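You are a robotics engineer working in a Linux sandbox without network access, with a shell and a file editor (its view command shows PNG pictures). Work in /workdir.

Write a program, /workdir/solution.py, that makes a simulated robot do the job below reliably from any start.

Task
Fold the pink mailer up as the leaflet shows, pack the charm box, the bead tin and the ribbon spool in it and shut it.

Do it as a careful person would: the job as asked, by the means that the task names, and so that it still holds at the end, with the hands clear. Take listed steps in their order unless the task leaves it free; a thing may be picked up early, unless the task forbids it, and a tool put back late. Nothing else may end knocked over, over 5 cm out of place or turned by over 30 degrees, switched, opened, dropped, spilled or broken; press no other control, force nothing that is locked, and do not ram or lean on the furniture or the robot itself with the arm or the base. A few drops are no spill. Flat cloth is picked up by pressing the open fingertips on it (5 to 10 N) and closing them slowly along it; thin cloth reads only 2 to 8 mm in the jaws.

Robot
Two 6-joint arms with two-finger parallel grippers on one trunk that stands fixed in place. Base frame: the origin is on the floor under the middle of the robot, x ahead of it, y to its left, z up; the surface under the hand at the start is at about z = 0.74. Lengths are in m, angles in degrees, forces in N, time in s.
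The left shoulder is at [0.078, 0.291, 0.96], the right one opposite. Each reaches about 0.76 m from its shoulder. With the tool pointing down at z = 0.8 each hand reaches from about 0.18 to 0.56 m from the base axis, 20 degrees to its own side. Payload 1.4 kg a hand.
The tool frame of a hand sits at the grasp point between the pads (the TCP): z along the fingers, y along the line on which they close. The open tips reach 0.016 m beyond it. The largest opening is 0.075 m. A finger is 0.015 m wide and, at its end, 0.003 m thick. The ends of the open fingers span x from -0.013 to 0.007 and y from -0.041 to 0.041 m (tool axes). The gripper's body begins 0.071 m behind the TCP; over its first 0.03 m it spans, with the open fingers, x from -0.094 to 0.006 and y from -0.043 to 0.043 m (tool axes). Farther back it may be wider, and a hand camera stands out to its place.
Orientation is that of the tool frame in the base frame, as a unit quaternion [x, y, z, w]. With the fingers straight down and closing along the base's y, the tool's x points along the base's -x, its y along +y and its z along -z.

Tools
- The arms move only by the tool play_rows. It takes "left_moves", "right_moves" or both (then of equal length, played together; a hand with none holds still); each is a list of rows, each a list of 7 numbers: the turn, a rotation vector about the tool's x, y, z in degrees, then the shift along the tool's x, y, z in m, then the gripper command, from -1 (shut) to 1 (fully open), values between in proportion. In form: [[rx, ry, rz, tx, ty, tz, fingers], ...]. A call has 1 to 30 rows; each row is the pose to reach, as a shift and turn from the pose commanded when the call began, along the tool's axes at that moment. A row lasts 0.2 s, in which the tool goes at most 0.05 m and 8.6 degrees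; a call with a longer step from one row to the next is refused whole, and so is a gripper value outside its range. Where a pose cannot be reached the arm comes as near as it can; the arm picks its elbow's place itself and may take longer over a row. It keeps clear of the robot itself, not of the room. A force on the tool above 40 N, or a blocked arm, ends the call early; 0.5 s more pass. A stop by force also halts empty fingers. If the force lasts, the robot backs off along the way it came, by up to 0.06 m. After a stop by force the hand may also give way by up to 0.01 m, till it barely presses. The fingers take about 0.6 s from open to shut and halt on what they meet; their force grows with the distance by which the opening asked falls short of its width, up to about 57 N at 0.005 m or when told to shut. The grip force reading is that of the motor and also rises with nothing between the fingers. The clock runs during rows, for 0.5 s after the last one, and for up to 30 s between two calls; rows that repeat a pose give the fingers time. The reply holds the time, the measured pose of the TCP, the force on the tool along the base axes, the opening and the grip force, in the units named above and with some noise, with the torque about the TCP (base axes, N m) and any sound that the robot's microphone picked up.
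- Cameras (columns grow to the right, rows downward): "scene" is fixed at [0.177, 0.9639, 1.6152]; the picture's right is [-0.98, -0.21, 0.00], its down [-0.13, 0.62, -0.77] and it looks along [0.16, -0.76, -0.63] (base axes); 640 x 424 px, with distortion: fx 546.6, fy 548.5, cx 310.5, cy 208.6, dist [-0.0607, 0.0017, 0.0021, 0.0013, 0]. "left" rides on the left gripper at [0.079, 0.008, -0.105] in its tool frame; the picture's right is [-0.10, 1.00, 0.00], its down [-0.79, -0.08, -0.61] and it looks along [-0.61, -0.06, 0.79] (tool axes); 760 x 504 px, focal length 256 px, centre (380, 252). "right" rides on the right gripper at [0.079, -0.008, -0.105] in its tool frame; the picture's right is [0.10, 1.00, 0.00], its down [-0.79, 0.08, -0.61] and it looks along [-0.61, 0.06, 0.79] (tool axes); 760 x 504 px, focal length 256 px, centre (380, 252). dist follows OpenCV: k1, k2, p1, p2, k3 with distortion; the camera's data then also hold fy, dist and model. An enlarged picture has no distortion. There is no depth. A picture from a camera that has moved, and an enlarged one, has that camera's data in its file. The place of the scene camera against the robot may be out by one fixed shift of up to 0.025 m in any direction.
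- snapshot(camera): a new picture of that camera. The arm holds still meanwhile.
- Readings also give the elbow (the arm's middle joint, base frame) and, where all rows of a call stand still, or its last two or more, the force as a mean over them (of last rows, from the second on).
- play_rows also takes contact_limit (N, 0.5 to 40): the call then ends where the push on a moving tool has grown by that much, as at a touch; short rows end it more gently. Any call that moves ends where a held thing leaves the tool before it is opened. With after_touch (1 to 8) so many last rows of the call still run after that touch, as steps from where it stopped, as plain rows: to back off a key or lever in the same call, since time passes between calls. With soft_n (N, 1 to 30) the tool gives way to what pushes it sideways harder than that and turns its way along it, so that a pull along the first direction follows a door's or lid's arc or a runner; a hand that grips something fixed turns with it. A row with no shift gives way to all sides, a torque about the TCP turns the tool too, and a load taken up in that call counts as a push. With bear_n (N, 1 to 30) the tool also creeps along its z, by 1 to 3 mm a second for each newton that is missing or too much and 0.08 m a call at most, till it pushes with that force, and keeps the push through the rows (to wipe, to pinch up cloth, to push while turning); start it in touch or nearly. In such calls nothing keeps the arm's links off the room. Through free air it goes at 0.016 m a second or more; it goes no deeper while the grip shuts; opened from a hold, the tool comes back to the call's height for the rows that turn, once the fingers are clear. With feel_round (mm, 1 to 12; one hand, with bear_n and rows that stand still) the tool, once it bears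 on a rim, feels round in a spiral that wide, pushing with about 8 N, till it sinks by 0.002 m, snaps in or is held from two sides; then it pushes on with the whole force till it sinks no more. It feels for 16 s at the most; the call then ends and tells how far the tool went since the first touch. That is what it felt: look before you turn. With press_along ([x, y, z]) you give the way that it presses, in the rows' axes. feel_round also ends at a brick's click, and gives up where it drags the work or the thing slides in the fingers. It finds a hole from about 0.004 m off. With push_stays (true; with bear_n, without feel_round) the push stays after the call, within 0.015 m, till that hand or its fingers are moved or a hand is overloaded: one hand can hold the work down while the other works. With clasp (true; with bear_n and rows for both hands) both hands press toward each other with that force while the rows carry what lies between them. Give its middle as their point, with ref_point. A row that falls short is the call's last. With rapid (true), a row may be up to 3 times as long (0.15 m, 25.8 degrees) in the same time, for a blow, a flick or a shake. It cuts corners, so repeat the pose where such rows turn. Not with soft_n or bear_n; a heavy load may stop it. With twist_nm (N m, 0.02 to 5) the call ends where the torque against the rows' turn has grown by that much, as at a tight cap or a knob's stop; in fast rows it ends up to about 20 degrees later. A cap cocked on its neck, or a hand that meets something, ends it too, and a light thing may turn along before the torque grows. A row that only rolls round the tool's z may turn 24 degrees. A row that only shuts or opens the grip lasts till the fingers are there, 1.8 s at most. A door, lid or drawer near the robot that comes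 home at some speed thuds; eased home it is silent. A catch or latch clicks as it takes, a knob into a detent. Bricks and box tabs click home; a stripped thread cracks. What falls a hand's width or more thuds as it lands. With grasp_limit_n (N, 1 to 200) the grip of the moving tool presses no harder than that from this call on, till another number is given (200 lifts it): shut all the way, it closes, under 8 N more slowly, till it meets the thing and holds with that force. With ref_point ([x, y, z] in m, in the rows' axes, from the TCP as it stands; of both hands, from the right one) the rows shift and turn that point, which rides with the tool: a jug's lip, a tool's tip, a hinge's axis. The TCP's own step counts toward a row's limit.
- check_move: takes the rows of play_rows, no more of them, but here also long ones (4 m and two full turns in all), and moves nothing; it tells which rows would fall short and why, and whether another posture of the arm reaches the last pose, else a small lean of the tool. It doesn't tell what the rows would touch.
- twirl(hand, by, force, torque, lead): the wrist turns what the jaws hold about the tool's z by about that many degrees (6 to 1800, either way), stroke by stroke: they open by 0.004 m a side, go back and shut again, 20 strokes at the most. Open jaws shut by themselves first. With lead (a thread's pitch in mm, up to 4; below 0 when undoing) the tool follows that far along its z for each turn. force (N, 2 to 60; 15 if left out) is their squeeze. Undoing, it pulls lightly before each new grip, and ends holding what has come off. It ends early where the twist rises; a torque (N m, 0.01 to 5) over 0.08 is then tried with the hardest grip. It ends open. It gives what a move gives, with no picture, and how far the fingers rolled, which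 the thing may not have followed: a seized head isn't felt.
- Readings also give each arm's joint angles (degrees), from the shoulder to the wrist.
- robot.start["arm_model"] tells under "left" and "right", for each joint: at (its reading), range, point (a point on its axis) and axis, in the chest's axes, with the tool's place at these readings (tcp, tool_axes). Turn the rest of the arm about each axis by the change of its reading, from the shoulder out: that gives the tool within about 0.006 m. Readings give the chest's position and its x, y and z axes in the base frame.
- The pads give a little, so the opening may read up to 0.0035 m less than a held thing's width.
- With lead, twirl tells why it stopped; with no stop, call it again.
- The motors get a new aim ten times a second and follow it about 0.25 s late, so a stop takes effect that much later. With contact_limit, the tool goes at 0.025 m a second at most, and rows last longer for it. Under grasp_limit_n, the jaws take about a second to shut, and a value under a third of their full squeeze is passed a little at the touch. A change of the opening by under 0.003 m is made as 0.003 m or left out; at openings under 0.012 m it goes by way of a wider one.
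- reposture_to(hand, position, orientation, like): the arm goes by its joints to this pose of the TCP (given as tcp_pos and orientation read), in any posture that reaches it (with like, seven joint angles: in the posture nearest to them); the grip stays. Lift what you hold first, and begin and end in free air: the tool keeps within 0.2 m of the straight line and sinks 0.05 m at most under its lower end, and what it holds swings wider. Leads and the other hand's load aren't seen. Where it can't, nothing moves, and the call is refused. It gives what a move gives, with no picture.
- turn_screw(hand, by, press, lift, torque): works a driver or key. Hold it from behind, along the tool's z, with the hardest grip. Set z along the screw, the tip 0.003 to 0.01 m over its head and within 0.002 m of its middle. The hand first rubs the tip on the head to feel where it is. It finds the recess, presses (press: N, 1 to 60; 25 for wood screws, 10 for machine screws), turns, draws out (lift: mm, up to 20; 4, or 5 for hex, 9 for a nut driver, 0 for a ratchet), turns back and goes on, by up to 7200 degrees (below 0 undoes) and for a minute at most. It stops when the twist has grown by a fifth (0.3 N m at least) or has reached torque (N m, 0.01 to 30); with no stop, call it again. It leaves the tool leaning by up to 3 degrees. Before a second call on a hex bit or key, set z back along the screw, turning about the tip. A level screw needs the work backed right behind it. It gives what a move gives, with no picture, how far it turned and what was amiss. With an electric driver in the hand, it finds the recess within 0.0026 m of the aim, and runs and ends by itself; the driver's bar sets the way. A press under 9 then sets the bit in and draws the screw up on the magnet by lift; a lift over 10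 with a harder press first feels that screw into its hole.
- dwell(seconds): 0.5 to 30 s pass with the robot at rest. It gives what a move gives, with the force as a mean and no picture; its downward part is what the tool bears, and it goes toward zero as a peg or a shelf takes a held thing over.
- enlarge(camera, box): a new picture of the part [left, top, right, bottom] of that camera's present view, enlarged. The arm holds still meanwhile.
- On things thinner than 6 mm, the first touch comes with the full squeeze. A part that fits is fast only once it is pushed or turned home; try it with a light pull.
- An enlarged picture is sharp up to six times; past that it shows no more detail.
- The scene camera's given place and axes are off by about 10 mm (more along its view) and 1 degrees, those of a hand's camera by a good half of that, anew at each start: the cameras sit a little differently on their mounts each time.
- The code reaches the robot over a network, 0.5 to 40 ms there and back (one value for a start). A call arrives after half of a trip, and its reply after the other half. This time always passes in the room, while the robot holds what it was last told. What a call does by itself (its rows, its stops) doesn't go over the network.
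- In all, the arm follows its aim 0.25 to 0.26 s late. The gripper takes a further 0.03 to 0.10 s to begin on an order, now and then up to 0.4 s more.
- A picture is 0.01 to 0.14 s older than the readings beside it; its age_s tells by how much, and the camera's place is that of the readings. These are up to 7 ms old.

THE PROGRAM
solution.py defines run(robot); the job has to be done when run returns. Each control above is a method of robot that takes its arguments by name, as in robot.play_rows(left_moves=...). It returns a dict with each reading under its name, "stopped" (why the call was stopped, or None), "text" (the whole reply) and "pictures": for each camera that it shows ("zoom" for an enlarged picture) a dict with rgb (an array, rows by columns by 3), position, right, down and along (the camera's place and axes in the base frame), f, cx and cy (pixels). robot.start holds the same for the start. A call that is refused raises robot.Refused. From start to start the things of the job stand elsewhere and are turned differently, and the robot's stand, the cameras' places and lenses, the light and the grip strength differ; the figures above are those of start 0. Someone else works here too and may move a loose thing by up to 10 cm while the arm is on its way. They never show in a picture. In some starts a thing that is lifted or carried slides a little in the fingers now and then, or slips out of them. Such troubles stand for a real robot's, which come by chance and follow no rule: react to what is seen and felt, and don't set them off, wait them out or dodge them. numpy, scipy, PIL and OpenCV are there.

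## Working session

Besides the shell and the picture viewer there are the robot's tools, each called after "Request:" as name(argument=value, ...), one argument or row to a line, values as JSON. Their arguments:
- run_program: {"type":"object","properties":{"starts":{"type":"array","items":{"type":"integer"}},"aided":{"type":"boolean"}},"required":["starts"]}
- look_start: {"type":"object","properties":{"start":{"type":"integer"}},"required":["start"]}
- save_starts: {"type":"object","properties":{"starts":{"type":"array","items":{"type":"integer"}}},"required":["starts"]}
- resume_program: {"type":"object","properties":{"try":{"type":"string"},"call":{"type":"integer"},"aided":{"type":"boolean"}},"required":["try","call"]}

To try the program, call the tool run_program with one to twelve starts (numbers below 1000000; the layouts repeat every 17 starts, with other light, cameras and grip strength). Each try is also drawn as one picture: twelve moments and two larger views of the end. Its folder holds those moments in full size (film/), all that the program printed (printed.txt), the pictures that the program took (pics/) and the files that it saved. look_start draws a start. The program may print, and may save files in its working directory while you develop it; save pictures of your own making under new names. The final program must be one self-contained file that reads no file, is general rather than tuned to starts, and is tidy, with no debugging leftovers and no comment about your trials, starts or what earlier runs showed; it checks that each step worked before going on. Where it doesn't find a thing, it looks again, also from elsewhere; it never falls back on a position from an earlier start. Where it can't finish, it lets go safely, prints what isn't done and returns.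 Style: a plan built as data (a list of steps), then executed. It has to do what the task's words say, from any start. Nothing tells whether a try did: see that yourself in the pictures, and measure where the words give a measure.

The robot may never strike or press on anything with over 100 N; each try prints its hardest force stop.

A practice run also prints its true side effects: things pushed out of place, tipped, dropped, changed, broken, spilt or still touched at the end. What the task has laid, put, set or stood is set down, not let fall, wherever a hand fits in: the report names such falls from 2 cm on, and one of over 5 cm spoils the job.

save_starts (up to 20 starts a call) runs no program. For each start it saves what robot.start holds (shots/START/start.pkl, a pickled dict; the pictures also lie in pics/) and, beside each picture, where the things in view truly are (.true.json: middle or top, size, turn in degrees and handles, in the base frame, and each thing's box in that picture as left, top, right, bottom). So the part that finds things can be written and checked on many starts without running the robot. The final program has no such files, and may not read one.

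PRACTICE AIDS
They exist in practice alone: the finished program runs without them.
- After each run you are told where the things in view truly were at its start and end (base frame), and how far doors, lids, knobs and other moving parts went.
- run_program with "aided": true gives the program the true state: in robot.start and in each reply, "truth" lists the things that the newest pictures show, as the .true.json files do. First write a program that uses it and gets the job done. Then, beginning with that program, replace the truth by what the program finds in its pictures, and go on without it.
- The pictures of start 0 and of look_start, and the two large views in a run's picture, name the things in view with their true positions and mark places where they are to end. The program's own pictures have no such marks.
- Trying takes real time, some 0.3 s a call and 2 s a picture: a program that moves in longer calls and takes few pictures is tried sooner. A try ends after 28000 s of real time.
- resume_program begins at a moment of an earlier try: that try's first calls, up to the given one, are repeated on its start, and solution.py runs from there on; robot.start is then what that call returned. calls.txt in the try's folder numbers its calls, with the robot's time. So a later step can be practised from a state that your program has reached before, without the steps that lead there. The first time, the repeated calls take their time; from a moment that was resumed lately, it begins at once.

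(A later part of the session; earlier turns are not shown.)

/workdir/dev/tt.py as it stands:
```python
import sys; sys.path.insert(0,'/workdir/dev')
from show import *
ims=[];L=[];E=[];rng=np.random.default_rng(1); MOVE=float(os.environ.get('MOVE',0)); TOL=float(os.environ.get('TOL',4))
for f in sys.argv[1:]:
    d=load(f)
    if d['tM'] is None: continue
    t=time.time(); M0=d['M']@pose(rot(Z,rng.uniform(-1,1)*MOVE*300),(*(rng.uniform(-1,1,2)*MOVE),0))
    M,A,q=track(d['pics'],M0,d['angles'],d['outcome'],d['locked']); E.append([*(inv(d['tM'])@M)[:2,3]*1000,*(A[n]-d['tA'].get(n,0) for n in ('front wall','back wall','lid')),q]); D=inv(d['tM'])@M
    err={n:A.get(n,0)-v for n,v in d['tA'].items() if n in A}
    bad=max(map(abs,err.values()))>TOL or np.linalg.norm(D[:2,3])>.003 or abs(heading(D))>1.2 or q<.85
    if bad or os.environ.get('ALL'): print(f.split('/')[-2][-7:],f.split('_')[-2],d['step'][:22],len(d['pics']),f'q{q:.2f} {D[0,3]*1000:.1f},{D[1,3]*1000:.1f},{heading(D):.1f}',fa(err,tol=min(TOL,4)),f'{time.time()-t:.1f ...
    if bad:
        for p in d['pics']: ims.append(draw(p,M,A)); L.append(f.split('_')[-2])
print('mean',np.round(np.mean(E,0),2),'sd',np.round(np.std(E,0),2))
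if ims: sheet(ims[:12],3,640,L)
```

View /workdir/runs/099_start59/film.png

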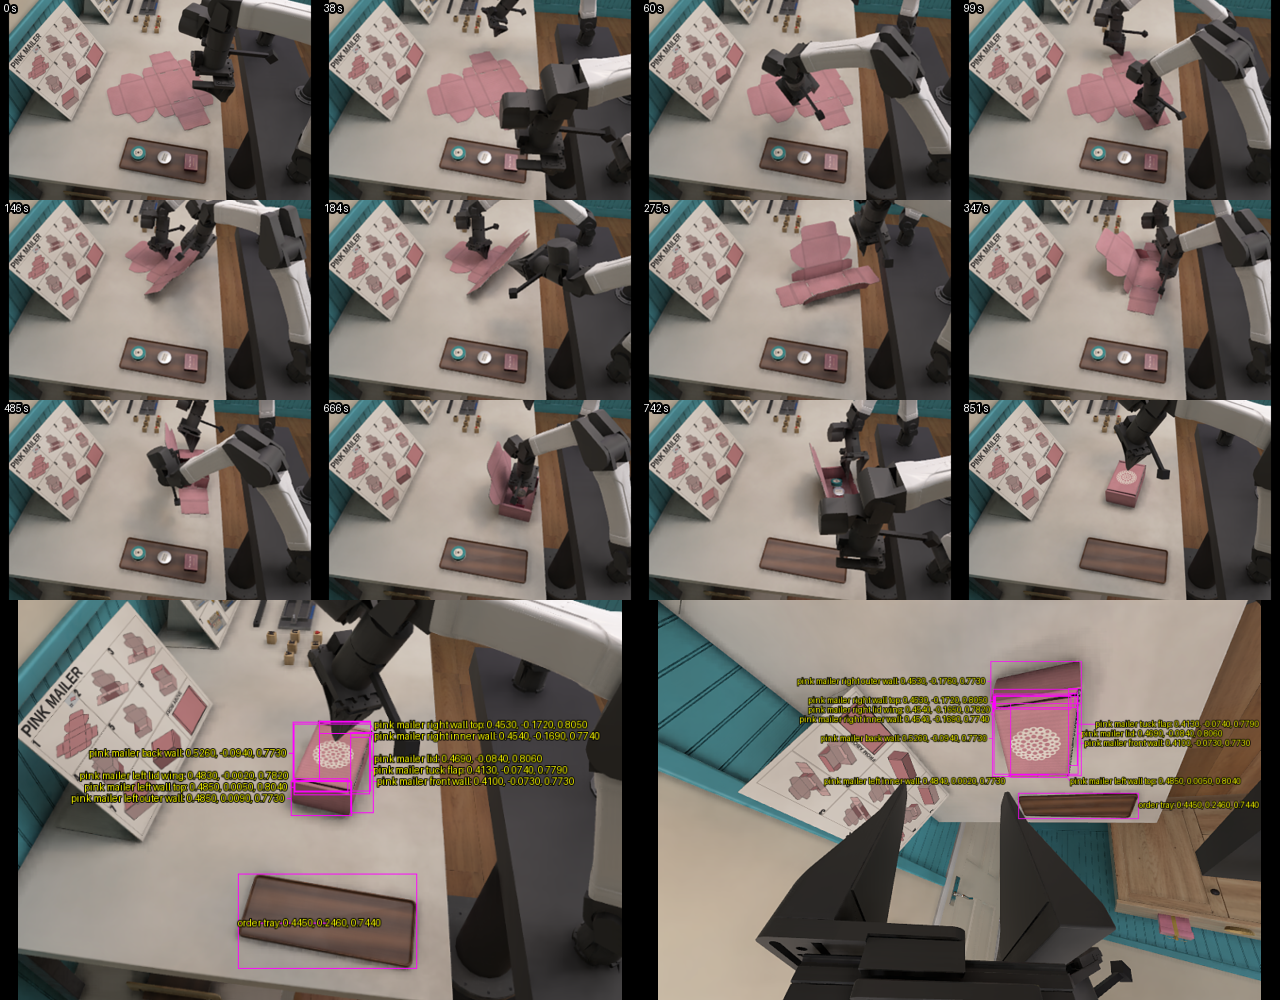

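```bash
cd /workdir; ls runs/099_start59/pics | tail -5; ls runs/099_start59/film; cat dev/show.py; cat dev/dv.py
```

```text
889_zoom.png
959_zoom.json
959_zoom.png
960_zoom.json
960_zoom.png
00_0s.png
01_38s.png
02_60s.png
03_99s.png
04_146s.png
05_184s.png
06_275s.png
07_347s.png
08_485s.png
09_666s.png
10_742s.png
11_851s.png
import sys; sys.path.insert(0,'/workdir/dev')
from dv import *
def load(f):
    d=pickle.load(open(f,'rb')); d['pics']=[unpack_pic(p) for p in d['pictures']]; d['f']=f; return d
def draw(p,M,A,col=(0,255,0),im=None,cam=None):
    im=p.rgb.copy() if im is None else im
    for n,T in fold(A).items():
        px=p.project(app(M@T,PANELS[n].corners),cam)
        cv2.polylines(im,[np.round(np.clip(px,-3000,3000)*16).astype(np.int32)],True,col,1,cv2.LINE_AA,4)
    return im
def sheet(ims,cols,w,labels=None,out='/tmp/a.png'):
    h=int(w*422/640); W=np.zeros((h*-(-len(ims)//cols),w*cols,3),np.uint8)
    for j,im in enumerate(ims):
        im=cv2.resize(im,(w,h),interpolation=cv2.INTER_AREA)
        if labels: cv2.putText(im,labels[j],(3,12),0,.4,(255,255,0),1)
        W[j//cols*h:][:h,j%cols*w:][:,:w]=im
    cv2.imwrite(out,W[...,::-1])
if __name__=='__main__':
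    ims=[];L=[]
    for f in sys.argv[4:]:
        d=load(f)
        for p in d['pics']:
            ims.append(draw(p,d['tM'],d['tA']) if sys.argv[3]=='t' else p.rgb); L.append(f.split('_')[-2]+' '+d['step'][:28])
    sheet(ims,int(sys.argv[1]),int(sys.argv[2]),L)
import sys,glob,pickle,os,traceback,time,gzip
for _f in sorted(glob.glob('/workdir/src/*.py')): exec(compile(open(_f).read(),_f,'exec'),globals())
np.set_printoptions(suppress=True,linewidth=200,formatter={'float':lambda x:f'{x:g}','int':str})
ABB={'FW':'front wall','BW':'back wall','LID':'lid','TF':'tuck flap','TIP':'tipped'}
for _s in SIDES:
    for _n in ('front ear','back ear','outer wall','wall top','inner wall','lid wing'): ABB[(_s[0]+''.join(w[0] for w in _n.split())).upper()]=_s+' '+_n
SH={v:k for k,v in ABB.items()}
def ang(**k): return {ABB[a]:v for a,v in k.items()}
def fa(A,ref=None,tol=1.5): return ' '.join(f'{SH[n]}={v:.0f}' for n,v in A.items() if abs(v-(ref or {}).get(n,0))>tol)
def fm(M): return f'({M[0,3]:.3f},{M[1,3]:.3f},{heading(M):.1f})'
def caller():
    st=[t for t in traceback.extract_stack() if '/src/' in t.filename and os.path.basename(t.filename)[0] in 'hijz' and t.name!='work_through']
    return f'{st[-1].name}:{st[-1].lineno}' if st else 'see'
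def pack_pic(p): return dict(jpg=cv2.imencode('.png',p.rgb)[1],pose=p.pose,focal=p.focal,centre=p.centre,dist=p.distortion)
def unpack_pic(d):
    T=d['pose']; p=Picture(dict(rgb=cv2.imdecode(d['jpg'],1),along=T[:3,2],right=T[:3,0],position=T[:3,3],f=d['focal'][0],fy=d['focal'][1],cx=d['centre'][0],cy=d['centre'][1],dist=d['dist'])); return p
def true_tray(T):
    return on_table(*T['bead tin']['centre'][:2],bearing(np.subtract(T['charm box']['centre'],T['ribbon spool']['centre'])))
class Dev(Job):
    """logs; with truthful, uses the truth in place of the vision"""
    n=0; off_=None; tM=None; nd=0; stop_at=None
    def __init__(s,robot):
        s.tA={}; s.shown={}; s.T={}; Job.__init__(s,robot)
    def __getstate__(s):
        d=dict(s.__dict__); d.pop('robot'); d['reply']={k:v for k,v in d['reply'].items() if k!='pictures'}; return d
    def call(s,name,**kw):
        r=Job.call(s,name,**kw); s.n+=1
        if 'truth' in r: s.take_truth(r['truth'])
        if name=='play_rows':
            for l in r['text'].split('\n'):
                if not l.startswith(('clock','left_','right_','chest','stops so','left joints','right joints')): print('    !',s.n,l[:160])
        return r
    def take_truth(s,truth):
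        T={t['name']:t for t in truth}; s.T.update(T); s.fresh=T
        s.tA.update({n[12:]:t['now'] for n,t in T.items() if 'now' in t and n.startswith('pink mailer ')})
        if 'pink mailer' in T:
            m=T['pink mailer']; s.tilt=m['tilt']; s.tA['tipped']=m['tilt'] if m['tilt']>2 and s.tA.get('front wall',0)<50 else 0
        P=fold(s.tA); N=[n for n in('front wall','back wall','left outer wall','right outer wall','left front ear','right front ear','left back ear','right back ear') if 'pink mailer '+n in T]
        k=[n for n in N if 'wall' in n]
        if len(k)>1: N=k
        if len(N)<2: return
        A=np.array([P[n][:2,3] for n in N]); B=np.array([T['pink mailer '+n]['pivot'][:2] for n in N]); a=A-A.mean(0); c=B-B.mean(0)
        yaw=np.degrees(np.arctan2((a[:,0]*c[:,1]-a[:,1]*c[:,0]).sum(),(a*c).sum()))
        s.tM=on_table(*(B.mean(0)-rot(Z,yaw)[:2,:2]@A.mean(0)),yaw)
    def move(s,paths,*a,**k):
        try: Job.move(s,paths,*a,**k)
        finally:
            if s.M is not None and caller()!='see':
                I=inv(s.M); o=f'{s.n:3d} {caller():16s}'
                for side in paths:
                    if len(paths)>1 and s.holder and s.holder[0]==side: continue
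                    arm=s.arms[side]; p=app(I@arm.pose,TIP)*1000; e=app(I@arm.aim,TIP)*1000-p
                    o+=f' {side[0]}{np.round(p).astype(int)} e{np.round(e).astype(int)} f{np.round(I[:3,:3]@arm.felt(),1)} w{s.width(side)*1000:.1f}'
                if s.off_ is not None:
                    D=I@s.off_@s.tM; o+=f' |{D[0,3]*1000:.0f},{D[1,3]*1000:.0f},{heading(D):.0f} t{s.tilt} '+fa(s.tA,s.shown)
                    s.shown.update({n:v for n,v in s.tA.items() if abs(v-s.shown.get(n,0))>1.5})
                if caller().startswith(('latch','roll_side','stroke','press_top','catch')) or os.environ.get('TAB'):
                    k=list(paths)[0]; A=s.tA; t=app(fold(A)[k+' inner wall'],(.064,0,0))*1000
                    o=o.split(' t'+str(s.tilt))[0]+f' t{s.tilt} |'+' '.join(f'{A.get(n,0):.1f}' for n in (k+' outer wall',k+' wall top',k+' inner wall','back wall','front wall'))+f' tab {abs(t[1]):.1f},{t[2]:.1f}'
                print(o)
    def dump(s,kind,**d):
        s.nd+=1; pickle.dump(dict(d,kind=kind,at=caller(),step=s.step,M=s.M,angles=dict(s.angles),tM=None if s.off_ is None else s.off_@s.tM,tA=dict(s.tA),T=dict(s.T),off=s.off_,tilt=getattr(s,'tilt',0),
                                 hands={k:(a.pose,s.width(k),s.busy[k]) for k,a in s.arms.items()}),open(f'data_{s.n:04d}_{kind}.pkl','wb'))
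    def estimate(s,pictures,outcome):
        if s.off_ is None and s.tM is not None: s.off_=s.M@inv(s.tM); print('calibrated',fm(s.M),'true',fm(s.tM))
        s.dump('box',pictures=[pack_pic(p) for p in pictures],outcome=outcome,locked=s.locked())
        t=time.process_time(); Job.estimate(s,pictures,outcome); o=f'  seen {fm(s.M)} {fa({n:v for n,v in s.angles.items() if n not in s.locked()},tol=4)} q{LAST["track"][2]:.2f} {time.process_time()-t:.0f}s'
        if s.tM is not None:
            D=inv(s.off_@s.tM)@s.M; o+=f' ERR {D[0,3]*1000:.1f},{D[1,3]*1000:.1f},{heading(D):.1f} '+fa({n:s.angle(n)-v for n,v in s.tA.items()},tol=4.5)
        print(o)
    def spot(s,p,name,around,reach):
        J=Job.spot(s,p,name,around,reach); t=s.T.get(name); o=f'   {name} q{LAST["match_item"][1]:.2f} '+(fm(J) if J is not None else 'NONE')+f' {np.round(s.stowed[name][:2]*1000) if name in s.stowed else ""}'
        if t and s.off_ is not None:
            I=app(s.off_,np.array(t['centre'])-.0085*Z); o+=f' true tilt {t["tilt"]} inbox {np.round(app(inv(s.off_@s.tM),I)*1000)}'+(f' err {np.round((J[:3,3]-I)*1000)}' if J is not None else '')
        if J is None: s.dump('item',pictures=[pack_pic(p)],name=name)
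        print(o); return J
    def perform(s,step):
        s.step=step.what
        if s.stop_at and s.stop_at in step.what: raise SystemExit
        s.top=LAST['top']; pickle.dump(s,open(f'state_{s.n:04d}.pkl','wb'))
        print(f"== {step.what} #{s.tries[step.what]+1} call {s.n} t={s.reply.get('clock',0):.0f}")
        if step.what in s.hooks: s.hooks[step.what](s)
        Job.perform(s,step)
        if 'tray' in step.what and 'find' in step.what and s.tray is not None: print('tray',fm(s.tray),' '.join(k+fm(s.station(k)) for k in STATIONS))
LAST={}; Dev.hooks={}
def _watch(name,show=None):
    f=globals()[name]
    def g(*a,**k):
        r=LAST[name]=f(*a,**k)
        if show: print('  ',name,show(r,*a))
        return r
    globals()[name]=g
for _n in ('track','match_item','least_squares'): _watch(_n)
if not os.environ.get('QUIET') and not sys.argv[0].endswith(('tt.py','ti.py','dry.py')):
    _watch('find_blank',lambda r,*a:f'{fm(r[0])} {r[1]:.2f}'); _watch('find_tray',lambda r,*a:f'{fm(r[0])} {r[1]:.2f}'); _watch('calibrate',lambda r,rig,*a:f'{fm(r)} misfit {np.sqrt(np.mean(LAST["least_squares"].fun**2)):.2f} n{len(LAST["least_squares"].fun)}')
_due=due
def due(job,step):
    if sys._getframe(1).f_code.co_name=='work_through': LAST['top']=[p.what for p in PLAN].index(step.what)
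    return _due(job,step)
def dev(resume=None,stop_at=None,first=None,hooks={}):
    def run(robot):
        out=sys.stdout; sys.stdout=open('log.txt','w',buffering=1); Dev.hooks=hooks
        try:
            if resume:
                s=pickle.load(open(glob.glob(f'/workdir/runs/{resume[0]}*/state_{resume[1]:04d}.pkl')[0],'rb')); s.robot=robot; s.__dict__.setdefault('rolled',set(s.latched))
            else: s=Dev(robot); s.top=0
            s.stop_at=stop_at
            if first: first(s)
            work_through(s,PLAN[s.top:])
        except SystemExit: pass
        except Exception as e:
            print('CRASH',repr(e)[:300],[(os.path.basename(t.filename),t.lineno) for t in traceback.extract_tb(e.__traceback__)][1:])
        sys.stdout=out; print(open('log.txt').read().split('\n')[-2][:200])
    return run
def patch(s):
    if len(s.latched)==2:
        s.angles['lid']+=s.angles['back wall']-90; s.angles.update(dict.fromkeys(END_WALLS,90))
```

```bash
cd /workdir; cat src/a_geom.py src/b_arm.py src/c_box.py
```

```text
from collections import Counter, namedtuple
from copy import copy
from functools import partial
from itertools import product

import cv2
import numpy as np
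from scipy.linalg import block_diag
from scipy.ndimage import map_coordinates
from scipy.optimize import least_squares
from scipy.spatial.transform import Rotation

SIDES = ("left", "right")
SIGN = {"left": 1, "right": -1}
OTHER = {"left": "right", "right": "left"}
TABLE = 0.740
X, Y, Z = np.eye(3)


class Trouble(Exception):
    """A step did not come out as it should."""


# ---------------------------------------------------------------- geometry

def unit(v):
    v = np.asarray(v, float)
    return v / np.linalg.norm(v)


def sin(degrees):
    return np.sin(np.radians(degrees))


def cos(degrees):
    return np.cos(np.radians(degrees))


def blend(x, xs, rows):
    """Rows given at xs, interpolated at x."""
    return np.array([np.interp(x, xs, column) for column in np.transpose(rows)])


def pose(R=None, p=(0, 0, 0)):
    T = np.eye(4)
    if R is not None:
        T[:3, :3] = R
    T[:3, 3] = p
    return T


def inv(T):
    return pose(T[:3, :3].T, -T[:3, :3].T @ T[:3, 3])


def app(T, points):
    return np.asarray(points, float) @ T[:3, :3].T + T[:3, 3]


def app_each(poses, point):
    return (np.asarray(poses) @ np.r_[point, 1])[:, :3]


def rot(axis, degrees):
    x, y, z = unit(axis)
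    K = np.array([[0, -z, y], [z, 0, -x], [-y, x, 0]])
    return np.eye(3) + sin(degrees) * K + (1 - cos(degrees)) * K @ K


def about(point, axis, degrees):
    R = rot(axis, degrees)
    return pose(R, point - R @ np.asarray(point, float))


def rotvec(R):
    return Rotation.from_matrix(R).as_rotvec()


def nudge(v):
    """The pose of a turn v[:3] (degrees) and a shift v[3:] (mm)."""
    return pose(Rotation.from_rotvec(v[:3], degrees=True).as_matrix(), np.asarray(v[3:]) / 1000)


def frame(z, x):
    """Axes with the given z, and an x as near the given one as may be."""
    z, x = unit(z), np.asarray(x, float)
    x = unit(x - z * (x @ z))
    return np.column_stack([x, np.cross(z, x), z])


def between(A, B, t):
    turn = Rotation.from_rotvec(t * rotvec(A[:3, :3].T @ B[:3, :3])).as_matrix()
    return pose(A[:3, :3] @ turn, A[:3, 3] + t * (B[:3, 3] - A[:3, 3]))


def apart(A, B):
    """Distance and angle between two poses."""
    return np.linalg.norm(A[:3, 3] - B[:3, 3]), np.degrees(np.linalg.norm(rotvec(A[:3, :3].T @ B[:3, :3])))


def shifted(T, by):
    return pose(None, by) @ T


def back(T, distance):
    return T @ pose(None, (0, 0, -distance))


def bearing(v):
    return np.degrees(np.arctan2(v[1], v[0]))


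def on_table(x, y, yaw):
    return pose(rot(Z, yaw), (x, y, TABLE))


def heading(T):
    return bearing(T[:, 0])


def downward(p, yaw=0.0, pitch=0.0, roll=0.0):
    """A tool pose with the fingers down, then leant forward (pitch) and to the left (roll), and turned."""
    return pose(rot(Z, yaw) @ rot(Y, -pitch) @ rot(X, roll) @ frame(-Z, -X), p)


# ---------------------------------------------------------------- arms

JOINTS = [0, 1, 3, 4, 5, 6]
WRIST = (-0.044, 0, -0.167)                                 # places in the tool's axes
TIP = (0, 0, 0.016)
BULGES = [(0.084, 0, -0.118), (-0.078, 0, -0.085), WRIST]
PLATE = (0.175, 0.86)                                       # x and z of the upper front edge of the plate under the arms
JOINT_LAG = np.array([0.2, 0.75, 0.55, 0.45, 0.45, 0.38])   # degrees by which friction holds each joint back
STIFFNESS = np.array([80, 80, 80, 10, 10, 10])              # N m per radian
MOST_GIVE = (0.114, 18.5)                                   # with more than this (m, degrees) an arm counts as blocked
BACKLASH = np.array([0.16, 0.03, 0.0, 0.0, 0.0, 0.05])      # degrees by which each link trails its motor
# Expected spread of what is calibrated: camera mount, arm base, joint zeros, sag per N m.
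SPREAD = np.array([0.8, 0.8, 0.8, 8, 8, 14, 0.3, 0.3, 0.3, 10, 5, 3, 1, 1, 1.5, 2, 1.5, 1, 0.1, 0.15, 0.4, 0.4])
AHEAD = 9   # which of them is the shift of the arm's base along x


class Arm:
    """Kinematics of one arm, with the difference between where it reads and where it truly is."""

    def __init__(self, start, side):
        model = start["arm_model"][side]
        chest = pose(None, (0, 0, start["chest position"][2]))
        self.side = side
        self.rest = np.array(model["at"])[JOINTS]
        self.limits = np.array(model["range"])[JOINTS]
        self.points = app(chest, np.array(model["point"])[JOINTS])
        self.axes = np.array([unit(a) for a in np.array(model["axis"])[JOINTS]])
        self.tool = pose(frame(model["tool_axes"][2], model["tool_axes"][0]), app(chest, model["tcp"]))
        self.command = self.reading(start)
        picture = Picture(start["pictures"][side])
        self.given_mount, self.focal, self.centre = inv(self.command) @ picture.pose, picture.focal, picture.centre
        self.q = self.wanted = self.solve(self.command, self.rest)[0]
        self.lead = np.zeros(6)
        self.push = np.zeros(3)
        self.trailing = np.zeros(6)
        self.opening = start[side + "_gripper_width"]
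        self.calibrate(np.zeros(len(SPREAD)))

    def calibrate(self, values):
        self.values = values
        self.mount = self.given_mount @ nudge(values[:6])
        self.base = pose(None, self.points[0]) @ nudge(values[6:12]) @ pose(None, -self.points[0])
        self.zeros = values[12:18]
        self.sag = np.r_[0, values[18:22], 0]

    def reading(self, reply):
        return pose(Rotation.from_quat(reply[self.side + "_orientation"]).as_matrix(), reply[self.side + "_tcp_pos"])

    def chain(self, q):
        """The tool's pose, and a point and the direction of each joint's axis."""
        T, points, axes = np.eye(4), [], []
        for point, axis, turn in zip(self.points, self.axes, q - self.rest):
            points.append(app(T, point))
            axes.append(T[:3, :3] @ axis)
            T = T @ about(point, axis, turn)
        return T @ self.tool, np.array(points), np.array(axes)

    def solve(self, T, q):
        """Joint angles near q that read as the pose T, and by how much they miss it."""
        q = np.array(q, float)
        for _ in range(30):
            now, points, axes = self.chain(q)
            miss = np.r_[T[:3, 3] - now[:3, 3], 0.2 * rotvec(T[:3, :3] @ now[:3, :3].T)]
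            if np.linalg.norm(miss) < 2e-5:
                break
            J = np.vstack([np.cross(axes, now[:3, 3] - points).T, 0.2 * axes.T])
            step = np.linalg.solve(J.T @ J + 1e-5 * np.eye(6), J.T @ miss)
            q += np.degrees(step * min(1, 0.4 / np.abs(step).max()))
            q[2] = np.clip(q[2], 1, 178)
        return q, np.linalg.norm(miss)

    def weight(self, q):
        """The torque that the links' weight puts on each joint."""
        T, points, axes = self.chain(q)
        middles = np.vstack([(points[1:4] + points[2:5]) / 2, app(T, [(-0.044, 0, -0.15), (-0.035, 0, -0.085)])])
        pull = np.outer([1.4, 1.0, 0.45, 0.4, 0.7], -9.8 * Z)
        torques = np.einsum("jlk,jk->jl", np.cross(middles[None] - points[:, None], pull[None]), axes)
        return (torques * np.triu(np.ones((6, 5)), -1)).sum(1)

    def true_pose(self, q, trailing=0.0, weight=None):
        weight = self.weight(q) if weight is None else weight
        return self.base @ self.chain(q + self.zeros + self.sag * weight - BACKLASH * trailing)[0]

    def joints_for(self, T, near):
        """The readings at which the tool truly has the pose T, and the degrees left to the nearest joint stop."""
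        q, miss = self.solve(inv(self.base) @ T, near + self.zeros)
        q = q - self.zeros - self.sag * self.weight(q)
        room = np.minimum(q - self.limits[:, 0], self.limits[:, 1] - q)
        room[2] -= 15
        return q, (room.min() if miss < 1e-3 else -90.0)

    def give(self, q, force):
        """The degrees by which the joints give way when the fingertips push with this force."""
        T, points, axes = self.chain(q)
        return np.degrees(np.cross(axes, app(T, TIP) - points) @ force / STIFFNESS)

    def felt(self):
        """The force with which the fingertips push, as the joints' give tells it."""
        T, points, axes = self.chain(self.q)
        levers = np.cross(axes, app(T, TIP) - points) / (STIFFNESS * JOINT_LAG)[:, None]
        return self.push + np.linalg.lstsq(levers, np.radians(self.wanted - self.q) / JOINT_LAG, rcond=None)[0]

    def posture(self, T):
        swivel = bearing(app(T, WRIST) - self.points[0]) * self.axes[0, 2]
        return self.joints_for(T, np.array([swivel, 30, 100, 50, 90, 0]))

    def room(self, T):
        """The degrees left to the nearest joint stop, or the millimetres between the hand and the robot's own plate."""
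        q, degrees = self.posture(T)
        gaps = np.maximum(app(self.chain(q)[0], BULGES)[:, ::2] - PLATE, 0)
        return min(degrees, 1000 * np.linalg.norm(gaps, axis=1).min() - 20)

    def swing(self, goals):
        """Poses on the way to each goal in turn along which the joints turn evenly."""
        path, q = [], self.wanted
        for goal in goals:
            before, q = q, self.posture(goal)[0]
            count = int(np.abs(q - before).max() / 12) + 1
            path += [self.true_pose(before + (q - before) * k / count) for k in range(1, count)] + [goal]
        return path

    @property
    def pose(self):
        return self.true_pose(self.q, self.trailing)

    @property
    def aim(self):
        return self.true_pose(self.wanted)


class Rig:
    """The robot, moved in true poses of the tools."""

    def __init__(self, robot):
        self.robot = robot
        self.reply = robot.start
        self.clicks = 0
        self.arms = {side: Arm(robot.start, side) for side in SIDES}

    def call(self, name, **arguments):
        reply = getattr(self.robot, name)(**arguments)
        if "clock" in reply:
            self.reply = reply
            self.clicks += sum(line.count("click") for line in reply["text"].splitlines() if line.startswith("heard"))
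            for arm in self.arms.values():
                arm.q = arm.solve(arm.reading(reply), np.array(reply[arm.side + "_joint angles"])[JOINTS])[0]
        return reply

    def width(self, side):
        return self.reply[side + "_gripper_width"]

    @staticmethod
    def row_counts(arm, path, pushes, step):
        """How many rows it takes to get on to each pose of the path."""
        distances, angles = np.transpose([apart(A, B) for A, B in zip([arm.aim, *path], path)])
        changes = np.linalg.norm(np.diff([arm.push, *pushes], axis=0), axis=1)
        counts = np.maximum((distances + 0.002 * changes) / step, (angles + changes) / min(6.0, 400 * step))
        return np.maximum(np.ceil(counts), 1)

    @staticmethod
    def plan_rows(arm, path, pushes, counts):
        """For each row on the way through the poses of path: joints wanted, their lead, the push and the command."""
        rows, last, q, lead, pushed, command = [], arm.aim, arm.wanted, arm.lead, arm.push, arm.command
        for goal, push, count in zip(path, pushes, counts):
            for t in np.arange(1, count + 1) / count:
                new, room = arm.joints_for(between(last, goal, t), q)
                if room < -6:
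                    raise Trouble(f"the {arm.side} hand cannot reach {np.round(goal[:3, 3], 3)}")
                force = pushed + t * (push - pushed)
                lead = np.clip(lead + 2 * (new - q), -JOINT_LAG, JOINT_LAG)
                q = new
                force = force / max(1, *np.divide(apart(arm.chain(q)[0], arm.chain(q + arm.give(q, force))[0]), MOST_GIVE))
                before, command = command, arm.chain(q + lead + arm.give(q, force))[0]
                parts = int(max(np.divide(apart(before, command), (0.045, 8)))) + 1
                rows += [(q, lead, force, between(before, command, (k + 1) / parts)) for k in range(parts)]
            last, pushed = goal, push
        return rows

    def move(self, paths, pushes=None, step=0.03, opening=None, linger=0, carrying=False, **options):
        """Take the hands along their paths (side: poses), pushing as told (side: forces); paths of one length keep in step.
        A hand without a path keeps on as it is."""
        paths = {side: np.reshape(path, (-1, 4, 4)) for side, path in paths.items()}
        pushes = {side: np.broadcast_to((pushes or {}).get(side, 0.0), (len(path), 3)) for side, path in paths.items()}
        counts = {side: self.row_counts(self.arms[side], path, pushes[side], step) for side, path in paths.items()}
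        plans = {side: [(arm.wanted, arm.lead, arm.push, arm.command)] for side, arm in self.arms.items()}
        for side, path in paths.items():
            in_step = np.max([other for other in counts.values() if len(other) == len(path)], axis=0)
            plans[side] = self.plan_rows(self.arms[side], path, pushes[side], in_step)
            if opening is not None:
                self.arms[side].opening = opening
        count = max(map(len, plans.values())) + linger
        for plan in plans.values():
            plan += plan[-1:] * (count - len(plan))
        for first in range(0, count, 30):
            parts = {side: plan[first:first + 30] for side, plan in plans.items()}
            for _ in range(3):
                stopped = self.play(parts, options)
                if not stopped:
                    break
                if carrying or "left the tool" not in stopped:
                    raise Trouble(stopped)
                parts = self.rest_of(parts)

    def play(self, parts, options):
        moves = {side + "_moves": self.as_rows(self.arms[side], part) for side, part in parts.items()}
        check = self.call("check_move", **moves)["text"]
        if "fall short" in check:
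            raise Trouble(check)
        stopped = self.call("play_rows", **moves, **options)["stopped"]
        for side, part in parts.items():
            self.note_command(self.arms[side], part, stopped)
        return stopped

    def rest_of(self, parts):
        """The rows that are left after a stop, led up to from the present commands."""
        misses = [[np.dot(apart(self.arms[side].chain(row[0])[0], self.arms[side].command), (1, 0.002)) for row in part]
                  for side, part in parts.items()]
        first, rest = np.sum(misses, axis=0).argmin(), {}
        for side, part in parts.items():
            *state, command = part[first]
            lead_in = [(*state, between(self.arms[side].command, command, t)) for t in (0.25, 0.5, 0.75)]
            rest[side] = (lead_in + part[first:])[-30:]
        return rest

    @staticmethod
    def as_rows(arm, part):
        fingers = float(np.clip(arm.opening / 0.0375 - 1, -1, 1))
        steps = [inv(arm.command) @ row[-1] for row in part]
        return [[*np.degrees(rotvec(T[:3, :3])).tolist(), *T[:3, 3].tolist(), fingers] for T in steps]

    def note_command(self, arm, part, stopped):
        """After a stop the robot takes the measured pose for its command."""
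        if stopped:
            arm.wanted, arm.lead, arm.push, arm.command = arm.q, np.zeros(6), np.zeros(3), arm.reading(self.reply)
        else:
            arm.wanted, arm.lead, arm.push, arm.command = part[-1]
        arm.trailing = arm.lead / JOINT_LAG

    def go(self, side, path, push=0.0, **options):
        self.move({side: path}, {side: push}, **options)

    def home_in(self, side, T, **options):
        """Go to a pose, and aim past it by as much as friction leaves the fingertips short of it."""
        self.go(side, T, linger=1, **options)
        short = (app(T, TIP) - app(self.arms[side].pose, TIP)) * (1, 1, 0)
        if np.linalg.norm(short) > 0.0015:
            self.go(side, shifted(T, np.clip(short, -0.005, 0.005)), linger=1, **options)

    def travel(self, side, goals, **options):
        self.go(side, self.arms[side].swing(np.reshape(goals, (-1, 4, 4))), **options)

    def fingers(self, side, opening, **options):
        arm = self.arms[side]
        self.go(side, arm.aim, arm.push, opening=opening, linger=2, **options)
        return self.width(side)

    def look(self, side, box=None):
        """A picture from a hand's camera, with the calibrated pose of that camera."""
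        if box is None:
            picture = Picture(self.call("snapshot", camera=side)["pictures"][side])
        else:
            picture = Picture(self.call("enlarge", camera=side, box=box)["pictures"]["zoom"])
        arm = self.arms[side]
        picture.pose = arm.pose @ arm.mount
        return picture


# ---------------------------------------------------------------- the mailer
# Its axes: origin on the table under the middle of its floor, x from the front wall to the lid, y to the left.

CARD = 0.003


def mirrored(half):
    return half + [(x, -y) for x, y in half[::-1]]


def make_panels():
    """For each panel: its parent, its crease, and its corners in the flat blank, counter-clockwise."""
    table = [("floor", None, (0, 0), (1, 0), mirrored([(59, 93.3), (-59, 93.3)])),
             ("front wall", "floor", (-59, 0), (-1, 0), mirrored([(-59, 90), (-120.8, 90)])),
             ("back wall", "floor", (59, 0), (1, 0), mirrored([(121.5, 90), (59, 90)])),
             ("lid", "back wall", (122.2, 0), (1, 0), mirrored([(234, 82.3), (122.2, 82.3)])),
             ("tuck flap", "lid", (234, 0), (1, 0), mirrored([(291, 56.8), (286, 69), (272.2, 76.7), (234, 76.7)]))]
    ear = [(61.4, 90), (118.7, 90), (116.8, 118.5), (103, 143.4), (65.4, 143.4)]
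    for side, s in SIGN.items():
        for name, parent, crease, corners in (
                ("front ear", "front wall", (-90, 90), [(-x, y) for x, y in ear[::-1]]),
                ("back ear", "back wall", (90, 90), ear),
                ("outer wall", "floor", (0, 93.3), [(-59.8, 93.3), (59.8, 93.3), (59.8, 156.3), (-59.8, 156.3)]),
                ("wall top", side + " outer wall", (0, 156.3), [(-56, 156.3), (56, 156.3), (56, 163.3), (-56, 163.3)]),
                ("inner wall", side + " wall top", (0, 163.3), [(-55.6, 163.3), (55.6, 163.3), (52.8, 222.3), (-52.8, 222.3)]),
                ("lid wing", "lid", (175, 82.3), [(122.5, 82.3), (227.6, 82.3), (209.4, 134.7), (171.4, 134.7), (153.2, 123.5),
                                                  (137.6, 110.4), (127.2, 96.8)])):
            table.append((f"{side} {name}", parent, (crease[0], s * crease[1]), (0, s), [(x, s * y) for x, y in corners[::s]]))
    return {name: Panel(parent, crease, out, corners) for name, parent, crease, out, corners in table}


class Panel:
    """Its own axes: origin in the middle of its crease, x away from the crease, z out of its inner face."""

    def __init__(self, parent, crease, out, corners):
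        self.parent = parent
        self.flat = pose(frame(Z, (*out, 0)), (*np.divide(crease, 1000), CARD / 2))
        self.corners = app(inv(self.flat), np.c_[np.divide(corners, 1000), np.full(len(corners), CARD / 2)])


PANELS = make_panels()
WINGS = [side + " lid wing" for side in SIDES]
END_WALLS = ["front wall", "back wall"]


def ears(side, angle):
    return {f"{side} {end} ear": angle for end in ("front", "back")}


def side_wall(side):
    """The angles of a side wall that is locked over its ears."""
    return {**ears(side, 90), side + " outer wall": 90, side + " wall top": 81, side + " inner wall": 99}


def fold(angles):
    """The pose of each panel in the mailer's axes, with the creases at these angles (0 where none is given).
    The angle "tipped" is that by which the whole has tipped over the crease of its back wall."""
    poses, moved = {}, {None: about(PANELS["back wall"].flat[:3, 3], Y, angles.get("tipped", 0.0))}
    for name, panel in PANELS.items():
        poses[name] = moved[panel.parent] @ panel.flat @ pose(rot(Y, -angles.get(name, 0.0)))
        moved[name] = poses[name] @ inv(panel.flat)
    return poses
```

```bash
cd /workdir; cat src/h_fold.py
```

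```text
# ---------------------------------------------------------------- folding the blank into a box

# The tool's z and x with a front ear at 55, 105 and 170 degrees.
FRONT_EAR_HANDS = {
    "left": [(0.2, -0.7, -0.67, 0, 0.7, -0.7), (0.1, -0.74, -0.67, 0.1, 0.66, -0.7), (-0.14, -0.72, -0.68, 0.25, 0.66, -0.7)],
    "right": [(0.1, 0.56, -0.82, 0, 0.8, 0.6), (0, 0.56, -0.83, -0.2, 0.8, 0.58), (-0.15, 0.56, -0.82, -0.2, 0.8, 0.58)]}
# Rolling a side wall over: angles of its top and inner wall, the finger's place on the inner wall, tilt, push in and down.
ROLLING = [(12, 8, 0.017, 35, 5, 2), (24, 10, 0.0165, 35, 5.5, 3.5), (38, 12, 0.0155, 35, 5.3, 5.5), (62, 15, 0.014, 32, 4.5, 8.5),
           (85, 20, 0.0135, 28, 3, 11), (72, 10, 0.018, 25, 2, 2)]
# Then down round the double wall: height of the tips, opening, tilt, push in and down.
SINKING = [(0.066, 0.046, 8, 2, 2), (0.044, 0.046, 0, 2, 5), (0.03, 0.038, 0, 1, 5), (0.023, 0.038, 0, 0, 2), (0.023, 0.034, 0, 0, 0),
           (0.023, 0.028, 0, 0, 0)]
# From there to where the inner finger lies over the top: height of the outer fingertip and tilt, and the opening.
HOOKING, HOOK = [(0.022, 0), (0.036, 15), (0.046, 30), (0.05, 45)], 0.026
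DOUBLE_WALL = 0.009
OVER_SLOTS = 0.0095   # the opening at which the jaws hold the inner wall's tabs over their slots


class Folding(Bench):

    def slide(self):
        """Press two fingertips on the flat blank and slide it. They slip a third of the way, so they go farther."""
        goal = self.station("pry")
        share = 1 / max(1, *np.divide(apart(self.M, goal), (0.09, 30)))
        goal = self.clear(between(self.M, goal, share), OUTLINE)
        way = [between(self.M, goal, t) for t in np.linspace(0, 1.45, 9)]

        def on(side, spot):
            poses = []
            for M in way:
                point = app(M, (spot[0], SIGN[side] * spot[1], CARD))
                out = (point - self.arms[side].points[0]) * (1, 1, 0)
                R = frame(unit(out) * np.interp(np.linalg.norm(out), (0.42, 0.66), (0, 0.9)) - Z, -out)
                poses.append(pose(R, point - R @ TIP))
            return poses

        def fit(side, poses):
            """Whether the hand reaches all the way. A leaning finger must not slip off the blank: it would jam on the table."""
            slipped = app(inv(self.M), app(poses[4], TIP))[:2].tolist()
            safe = cv2.pointPolygonTest(np.float32(OUTLINE), slipped, False) > 0 or all(T[2, 2] < -0.95 for T in poses)
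            return safe and all(T[0, 3] > max(0.25, self.edge + 0.01) and self.arms[side].room(T) > 6 for T in poses[::4])

        spots = [(0, 0.205), (0.03, 0.17), (0.04, 0.12), (0.1, 0.11), (0.19, 0.11), (0.25, 0.05), (-0.09, 0.11), (-0.03, 0.06)]
        choices = [[poses for poses in (on(side, spot) for spot in spots) if fit(side, poses)] for side in SIDES]
        self.demand(all(choices), "the blank is out of reach")
        paths = dict(zip(SIDES, max(product(*choices), key=lambda pair: pair[0][4][1, 3] - pair[1][4][1, 3])))
        self.move({side: self.arms[side].swing([shifted(path[0], 0.08 * Z)]) for side, path in paths.items()}, opening=0)
        self.glance("right")
        self.busy = dict.fromkeys(SIDES, True)
        self.move({side: shifted(path[0], 0.01 * Z) for side, path in paths.items()})
        self.move({side: path[0] for side, path in paths.items()}, dict.fromkeys(SIDES, -5 * Z), step=0.007, linger=1)
        self.move(paths, {side: 2 * unit(path[-1][:3, 3] - path[0][:3, 3]) - 5 * Z for side, path in paths.items()},
                  step=0.015, linger=2)
        self.move({side: [path[-1], shifted(path[-1], 0.08 * Z)] for side, path in paths.items()})
        self.M, self.busy = goal, dict.fromkeys(SIDES, False)

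    def can_pry(self):
        """Whether the blank lies within both hands' reach, with table for a finger in front of it."""
        return self.is_at("pry", 0.02, 7) and app(self.M, (-0.13, 0.055, 0))[0] > self.edge + 0.012

    def pin_back_wall(self, z, x):
        T = self.hand((0.105, -0.015, CARD), z, x)
        self.approach("right", shifted(T, 0.07 * Z), 0)
        self.go("right", shifted(T, 0.008 * Z))
        self.go("right", T, -3 * Z, step=0.01)
        self.press("right", T, 22)

    def unpin(self):
        T = self.arms["right"].aim
        self.leave("right", [T, shifted(T, 0.08 * Z)])

    def pry(self):
        """With the back wall pinned, push on the blank's front edge and lift it by friction, which starts the crease."""
        opening, force = 0.05, min(9 + self.attempt, 12)

        def at(angle, radius, tilt=6, rise=0.0):
            point = (0.059 - radius * cos(angle), 0.055, radius * sin(angle) + rise)
            return self.hand(point, (sin(tilt), -0.35, -cos(tilt)), Y, (0, -opening / 2, TIP[2]))

        def lift(top):
            angles = np.linspace(10, top, 6)
            self.work("left", [at(a, 0.178, 6 + 0.3 * a) for a in angles],
                      [rot(Y, a) @ (force, 0, min(a / 8, 2)) for a in angles], step=0.025)

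        self.pin_back_wall((-0.08, 0.28, -0.96), (-0.3, -0.95, 0))
        self.approach("left", at(0, 0.195, 15, 0.1), opening)
        self.work("left", at(0, 0.187, rise=0.006), linger=1)
        self.work("left", [at(0, 0.186)] * 2, [0 * Z, -2 * Z], step=0.01)
        self.work("left", at(0, 0.18), (3, 0, -2), step=0.01)
        self.work("left", at(0, 0.18), (force, 0, -4))
        self.demand(any(self.manages("lift the blank", lift, top) for top in (58, 53, 48)), "the hands are in each other's way")
        self.work("left", [at(29, 0.179, 12), at(29, 0.2, 12)], [rot(Y, 29) @ (0.4 * force, 0, 0), 0 * Z], step=0.015)
        self.leave("left", at(29, 0.2, 12, 0.05))
        self.unpin()

    def tip_up(self):
        """Get a finger under the lifted front and push the floor up past upright, so that it stays tipped."""
        def finger(point, share=0.0):
            return self.hand(point, blend(share, (0, 1), [(0.6, -0.35, -0.72), (0.86, -0.4, -0.31)]), (-0.28, 1, 0))

        angles = np.linspace(16, 102, 10)
        walls = [self.panel("front wall", {"tipped": a}) for a in angles]
        path = [finger(app(P, (0.043, -0.06, np.interp(a, (16, 46), (-0.024, -0.005)))), (a - 16) / 30) for a, P in zip(angles, walls)]
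        self.pin_back_wall((-0.25, 0.28, -0.93), (-0.1, -1, 0))
        self.approach("left", finger((-0.135, 0.12, 0.1)), 0)
        self.work("left", [finger((-0.14, 0.125, 0.025)), finger((-0.105, 0.11, 0.016)), finger((-0.098, 0.06, 0.016))], step=0.015)
        self.work("left", path, [np.interp(a, (16, 46), (0.5, 1.5)) * P[:3, 2] for a, P in zip(angles, walls)], step=0.02)
        self.call("dwell", seconds=2)
        self.work("left", path[:2:-1])
        self.leave("left", [self.off(path[3], (-0.03, 0.04, 0)), self.off(path[3], (-0.05, 0.12, 0.12))])
        self.unpin()

    def fold_front(self):
        """Take the front wall, set the floor down where the hand can turn well, and bend the wall far over."""
        G, tipped, now = grip(0.033, -0.055, -28, -1), self.angle("tipped"), self.angle("front wall")
        self.pinch("right", "front wall", G)
        way = self.route("fold")
        shares = np.linspace(0, 1, len(way) + 1)[1:]
        self.go("right", [self.place("front wall", {"tipped": tipped * (1 - t), "front wall": now + (68 - now) * t}, M) @ G
                          for t, M in zip(shares, way)], np.outer(shares, -3 * Z), step=0.02)
        self.M, self.angles["tipped"] = way[-1], 0

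        def at(*angles):
            return [self.place("front wall", {"front wall": a}) @ G for a in angles]

        self.go("right", at(80, 100, 120, 140, 148), np.outer((4, 4, 7, 7, 9), -Z))
        self.call("dwell", seconds=10)
        self.go("right", at(125, 105, 86), -2 * Z)
        self.let_go("right")

    def hold_front(self, side, G, angle):
        self.pinch(side, "front wall", G)
        self.angles["front wall"] = angle
        self.press(side, self.place("front wall") @ G, 10)

    def fold_back(self):
        """Take the lid and bend the back wall far over by it."""
        G = grip(0.08, -0.065, 33, 1)

        def at(*pairs):
            return [self.place("lid", {"back wall": wall, "lid": lid}) @ G for wall, lid in pairs]

        self.hold_front("left", grip(0.032, -0.06, -15, -1), 72)
        self.see()
        self.pinch("right", "lid", G, 0.07)
        angles = [a for a in (55, 70, 85, 100, 115, 130, 146) if a > self.angle("back wall")]
        self.work("right", at(*((a, min(self.angle("lid"), 100 - a)) for a in angles)),
                  [blend(a, (55, 85, 115, 146), [(-3, 0, -1), (-3, 0, -3), (-3, 0, -8), (-1, 0, -14)]) for a in angles], step=0.02)
        self.call("dwell", seconds=10)
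        self.work("right", at((120, -30), (100, -22), (86, -18)))
        self.let_go("right", 0.08)
        self.let_go("left")

    def turn_round(self):
        """Slide the mailer by its front wall to where each hand can work on one side."""
        G = grip(0.032, 0, 0, -1)
        self.pinch("right", "front wall", G)
        self.carry("right ears")
        self.let_go("right", 0.08)

    def hold_front_from(self, side, angle):
        self.hold_front(side, grip(0.032, -SIGN[side] * 0.055, SIGN[side] * 27, SIGN[side]), angle)

    def ear_is_in(self, name):
        return 80 < self.angle(name) < 118

    def fold_ears(self, side):
        self.hold_front_from(OTHER[side], 83)
        self.carry(side + " ears")
        for end in ("back", "front"):
            if not self.ear_is_in(f"{side} {end} ear"):
                self.see()
                self.fold_ear(side, end)
        self.let_go(OTHER[side])

    def fold_ear(self, side, end):
        """Sweep an ear round with a fingertip until it almost lies on its wall; it springs back to about square."""
        name, s = f"{side} {end} ear", SIGN[side]

        def at(angle):
            if end == "front":
                axes, height = blend(angle, (55, 105, 170), FRONT_EAR_HANDS[side]), np.interp(angle, (30, 90), (0.022, 0.032))
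            else:
                turn = np.interp(angle, (20, 70, 160), (0, 10, 50))
                axes, height = (sin(turn), -s * cos(turn), -0.9, -cos(turn), -s * sin(turn), 0), 0.02
            P = self.panel(name, {name: angle})
            point = app(P, (np.interp(angle, (30, 90), (0.044, 0.041)), 0, -0.007))
            return self.hand(point + P[:3, 1] * (height - point[2]) / P[2, 1], axes[:3], axes[3:])

        angles = (-10, 20, 40, 60, 80, 100, 120, 140, 155, 165 if end == "front" else 170)
        self.approach(side, self.off(at(-33), (0.05 if end == "front" else -0.06, s * 0.07, 0.06)), 0)
        self.work(side, [self.off(at(-33), (0, s * 0.04, 0.005)), at(-33)])
        self.work(side, [at(a) for a in angles], [(1.3 if a < 150 else 2) * self.panel(name, {name: a})[:3, 2] for a in angles],
                  step=0.015)
        self.call("dwell", seconds=5)
        self.leave(side, [at(a) for a in (150, 120, 95, 75)] + [self.off(at(75), (0, s * 0.04, 0.07))])
        self.angles[name] = 98

    def straighten(self):
        """Stand the front wall upright, and push the back wall up from behind a wing of the lid."""
        def at(angle):
            return self.hand(app(self.panel("left lid wing", {"back wall": angle}), (0.036, 0.015, -0.01)), (0.2, -0.88, -0.42), -X)

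        self.hold_front_from("right", 92)
        self.see()
        angles = np.linspace(self.angle("back wall"), 100, 4)
        behind = at(angles[0] - 8)
        self.approach("left", self.off(behind, (-0.08, 0.08, 0.02)), 0)
        self.work("left", [self.off(behind, 0.045 * Y), behind])
        self.work("left", [at(a) for a in angles], [0.7 * self.panel("lid", {"back wall": a})[:3, 2] for a in angles], step=0.015)
        self.call("dwell", seconds=1)
        self.leave("left", [at(80), self.off(at(80), 0.05 * Y), self.off(at(80), (-0.03, 0.08, 0.04))])
        self.carry("right side")
        self.let_go("right")

    def side_hand(self, side, tilt, lean=22):
        """The tool's z for work on a side wall, tilted in across it and leant along it."""
        return np.array([sin(lean), -SIGN[side] * sin(tilt) * cos(lean), -cos(tilt) * cos(lean)])

    def astride(self, side, height, opening, tilt=0):
        """The pose with the jaws across a side wall and the outer finger on its outer face."""
        return self.hand((0, SIGN[side] * (0.0948 - opening / 2), height), self.side_hand(side, tilt), -X)

    def hold_side(self, T, force):
        self.approach("right", back(T, 0.07), 0.035)
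        self.go("right", T, step=0.02, linger=1)
        self.demand(0.007 < self.fingers("right", 0.006, grasp_limit_n=200) < 0.012, "the right hand has missed the side wall")
        self.press("right", T, force)

    def bring_box(self, station):
        self.hold_side(self.hand((-0.03, -0.0903, 0.04), self.side_hand("right", 0, 10), -X), 2)
        self.carry(station)
        self.let_go("right")

    def fold_side(self, side):
        """Raise a side wall, roll it over the ears and click its tabs into the floor. The other hand holds the box."""
        if side == "right":
            G = grip(-0.012, 0, 20, -1)
            self.pinch("left", "left lid wing", G, 0.085)
            self.press("left", self.arms["left"].aim, 8)
            self.angles.update({"back wall": 89, "lid": -19})
            self.press("left", self.place("left lid wing") @ G, 8)
        else:
            self.hold_side(self.astride("right", 0.03, DOUBLE_WALL), 6)
        self.see()
        clicks = self.clicks
        if side in self.rolled:
            self.carry(side + " side")
            self.catch_side(side)
        else:
            self.raise_side(side, *((0.028, 4) if side == "right" else (0.003, 9)))
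            if side == "left":
                self.carry("left side")
            self.roll_side(side)
        self.latch_side(side, clicks + 2)
        self.let_go(OTHER[side], 0.1)

    def raise_side(self, side, lift, roll):
        """The other hand lifts this side of the box off the table, so that a finger gets under the wall."""
        out, (other, force) = SIGN[side] * Y, self.holder
        held = self.arms[other].aim

        def finger(beyond, height, tilt):
            ahead = np.interp(height, (0.03, 0.1), (0.025, 0.005))
            return self.hand(ahead * X + out * (0.0933 + beyond) + height * Z, self.side_hand(side, tilt, 25), -X)

        self.approach(side, [finger(0.16, 0.1, 45), finger(0.155, 0.03, 50)], 0)
        self.go(other, [held, shifted(self.M @ about(-0.093 * out, X, roll * SIGN[side]) @ inv(self.M) @ held, lift * Z)], step=0.015)
        self.go(side, [finger(0.145, 0.02, 55), finger(0.116, 0.014, 55)], step=0.02)
        self.go(other, held, step=0.015)
        self.press(other, held, force)
        angles = np.array([15, 30, 45, 60, 75, 88])
        radii, tilts = np.interp(angles, (10, 60), (0.116, 0.1)), np.interp(angles, (40, 90), (50, 35))
        self.work(side, [finger(r * cos(a - 5), r * sin(a - 5), tilt) for a, r, tilt in zip(angles, radii, tilts)],
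                  [1.2 * (Z * cos(a) - out * sin(a)) for a in angles], step=0.02)

    def roll_side(self, side):
        """One finger pushes the inner wall over the top; then the two go down astride the double wall."""
        out, opening = SIGN[side] * Y, 0.034

        def at(top, inner, place, tilt, outer=90):
            P = self.panel(side + " inner wall", {side + " outer wall": outer, side + " wall top": top, side + " inner wall": inner})
            point = app(P, (place + 0.001 * (self.attempt - 1), 0, -CARD / 2))
            return self.hand(point, self.side_hand(side, tilt), -X, (0.007, -SIGN[side] * opening / 2, TIP[2]))

        self.work(side, at(3, 3, 0.019, 35, 78), -1.5 * out, opening, linger=1, step=0.015)
        for *where, inward, down in ROLLING:
            self.work(side, at(*where), -inward * out - down * Z, step=0.015)
            self.demand(self.lag(side, -out) < 0.007, "the finger has slipped off the side wall")
        self.rolled.add(side)
        for height, opening, tilt, inward, down in SINKING:
            self.work(side, self.astride(side, height, opening, tilt), -inward * out - down * Z, opening, step=0.015)

    def latch_side(self, side, clicks):
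        """Stroke the inner wall down until its tabs are heard to click in; if they don't, press on its top in between."""
        asked = OVER_SLOTS - 0.0002
        for number in range(3):
            if number:
                self.work(side, self.hooked(side, *HOOKING[0]), opening=HOOK, linger=1)
                self.work(side, [self.hooked(side, *stage) for stage in HOOKING[1:]], step=0.02)
                self.press_top(side)
            for opening in (0.023, 0.018):
                self.work(side, self.astride(side, 0.025, opening), opening=opening, linger=2)
            for _ in range(4):
                if self.clicks < clicks:
                    reached = self.stroke(side, asked, 4.5 + 2 * number)
                    asked += np.clip(0.7 * (OVER_SLOTS - 0.0001 * number - reached), -0.0005, 0.0005)
            if self.clicks >= clicks:
                self.latched.add(side)
                self.angles.update(side_wall(side), **dict.fromkeys(END_WALLS, 90))
                break
        self.fingers(side, 0.04)
        self.leave(side, self.off(self.arms[side].aim, (0.012, 0, 0.085)))

    def stroke(self, side, opening, force):
        """Close the jaws nearly on the double wall and draw them down. They stop a little off the opening that is asked:
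        the one that they reach is returned."""
        self.work(side, self.astride(side, 0.026, 0.0145), opening=0.0145, linger=1)
        self.work(side, self.astride(side, 0.026, opening), opening=opening, linger=4)
        closed = self.width(side)
        self.work(side, self.astride(side, 0.017, opening), -force * Z, step=0.01, linger=2)
        reached = (closed + self.width(side)) / 2
        self.work(side, self.astride(side, 0.019, opening), opening=0.0145, linger=1)
        return reached

    def hooked(self, side, height, tilt, opening=HOOK, outer=90):
        """The pose with the outer fingertip on the outer wall at this height, and the inner finger slanting over the top."""
        P = self.panel(side + " outer wall", {side + " outer wall": outer})
        return self.hand(app(P, (height, 0, -0.002)), self.side_hand(side, tilt), -X, (0, SIGN[side] * opening / 2, TIP[2]))

    def press_top(self, side):
        for force in (4, 8, 12):
            self.work(side, self.hooked(side, 0.036, 45), -force * Z, step=0.01, linger=2)
            self.demand(self.lag(side, Z) < 0.008, "the side wall is not under the finger")
        self.work(side, [self.hooked(side, *stage) for stage in HOOKING[::-1]], step=0.02)

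    def catch_side(self, side):
        """Push a rolled wall that has sprung open upright again, and hook the inner finger over it."""
        inward, now = -1.5 * SIGN[side] * Y, self.angle(side + " outer wall")
        path = [self.hooked(side, 0.05, 45 + (90 - outer) / 5, 0.07, outer) for outer in np.linspace(now - 12, 90, 5)]
        self.approach(side, self.off(path[0], (0, SIGN[side] * 0.04, 0.03)), 0.07)
        self.work(side, path, inward, step=0.015)
        for opening in (0.058, 0.046, 0.036, HOOK):
            self.work(side, self.hooked(side, 0.05, 45, opening), inward)
            self.fingers(side, opening)
        self.press_top(side)
```

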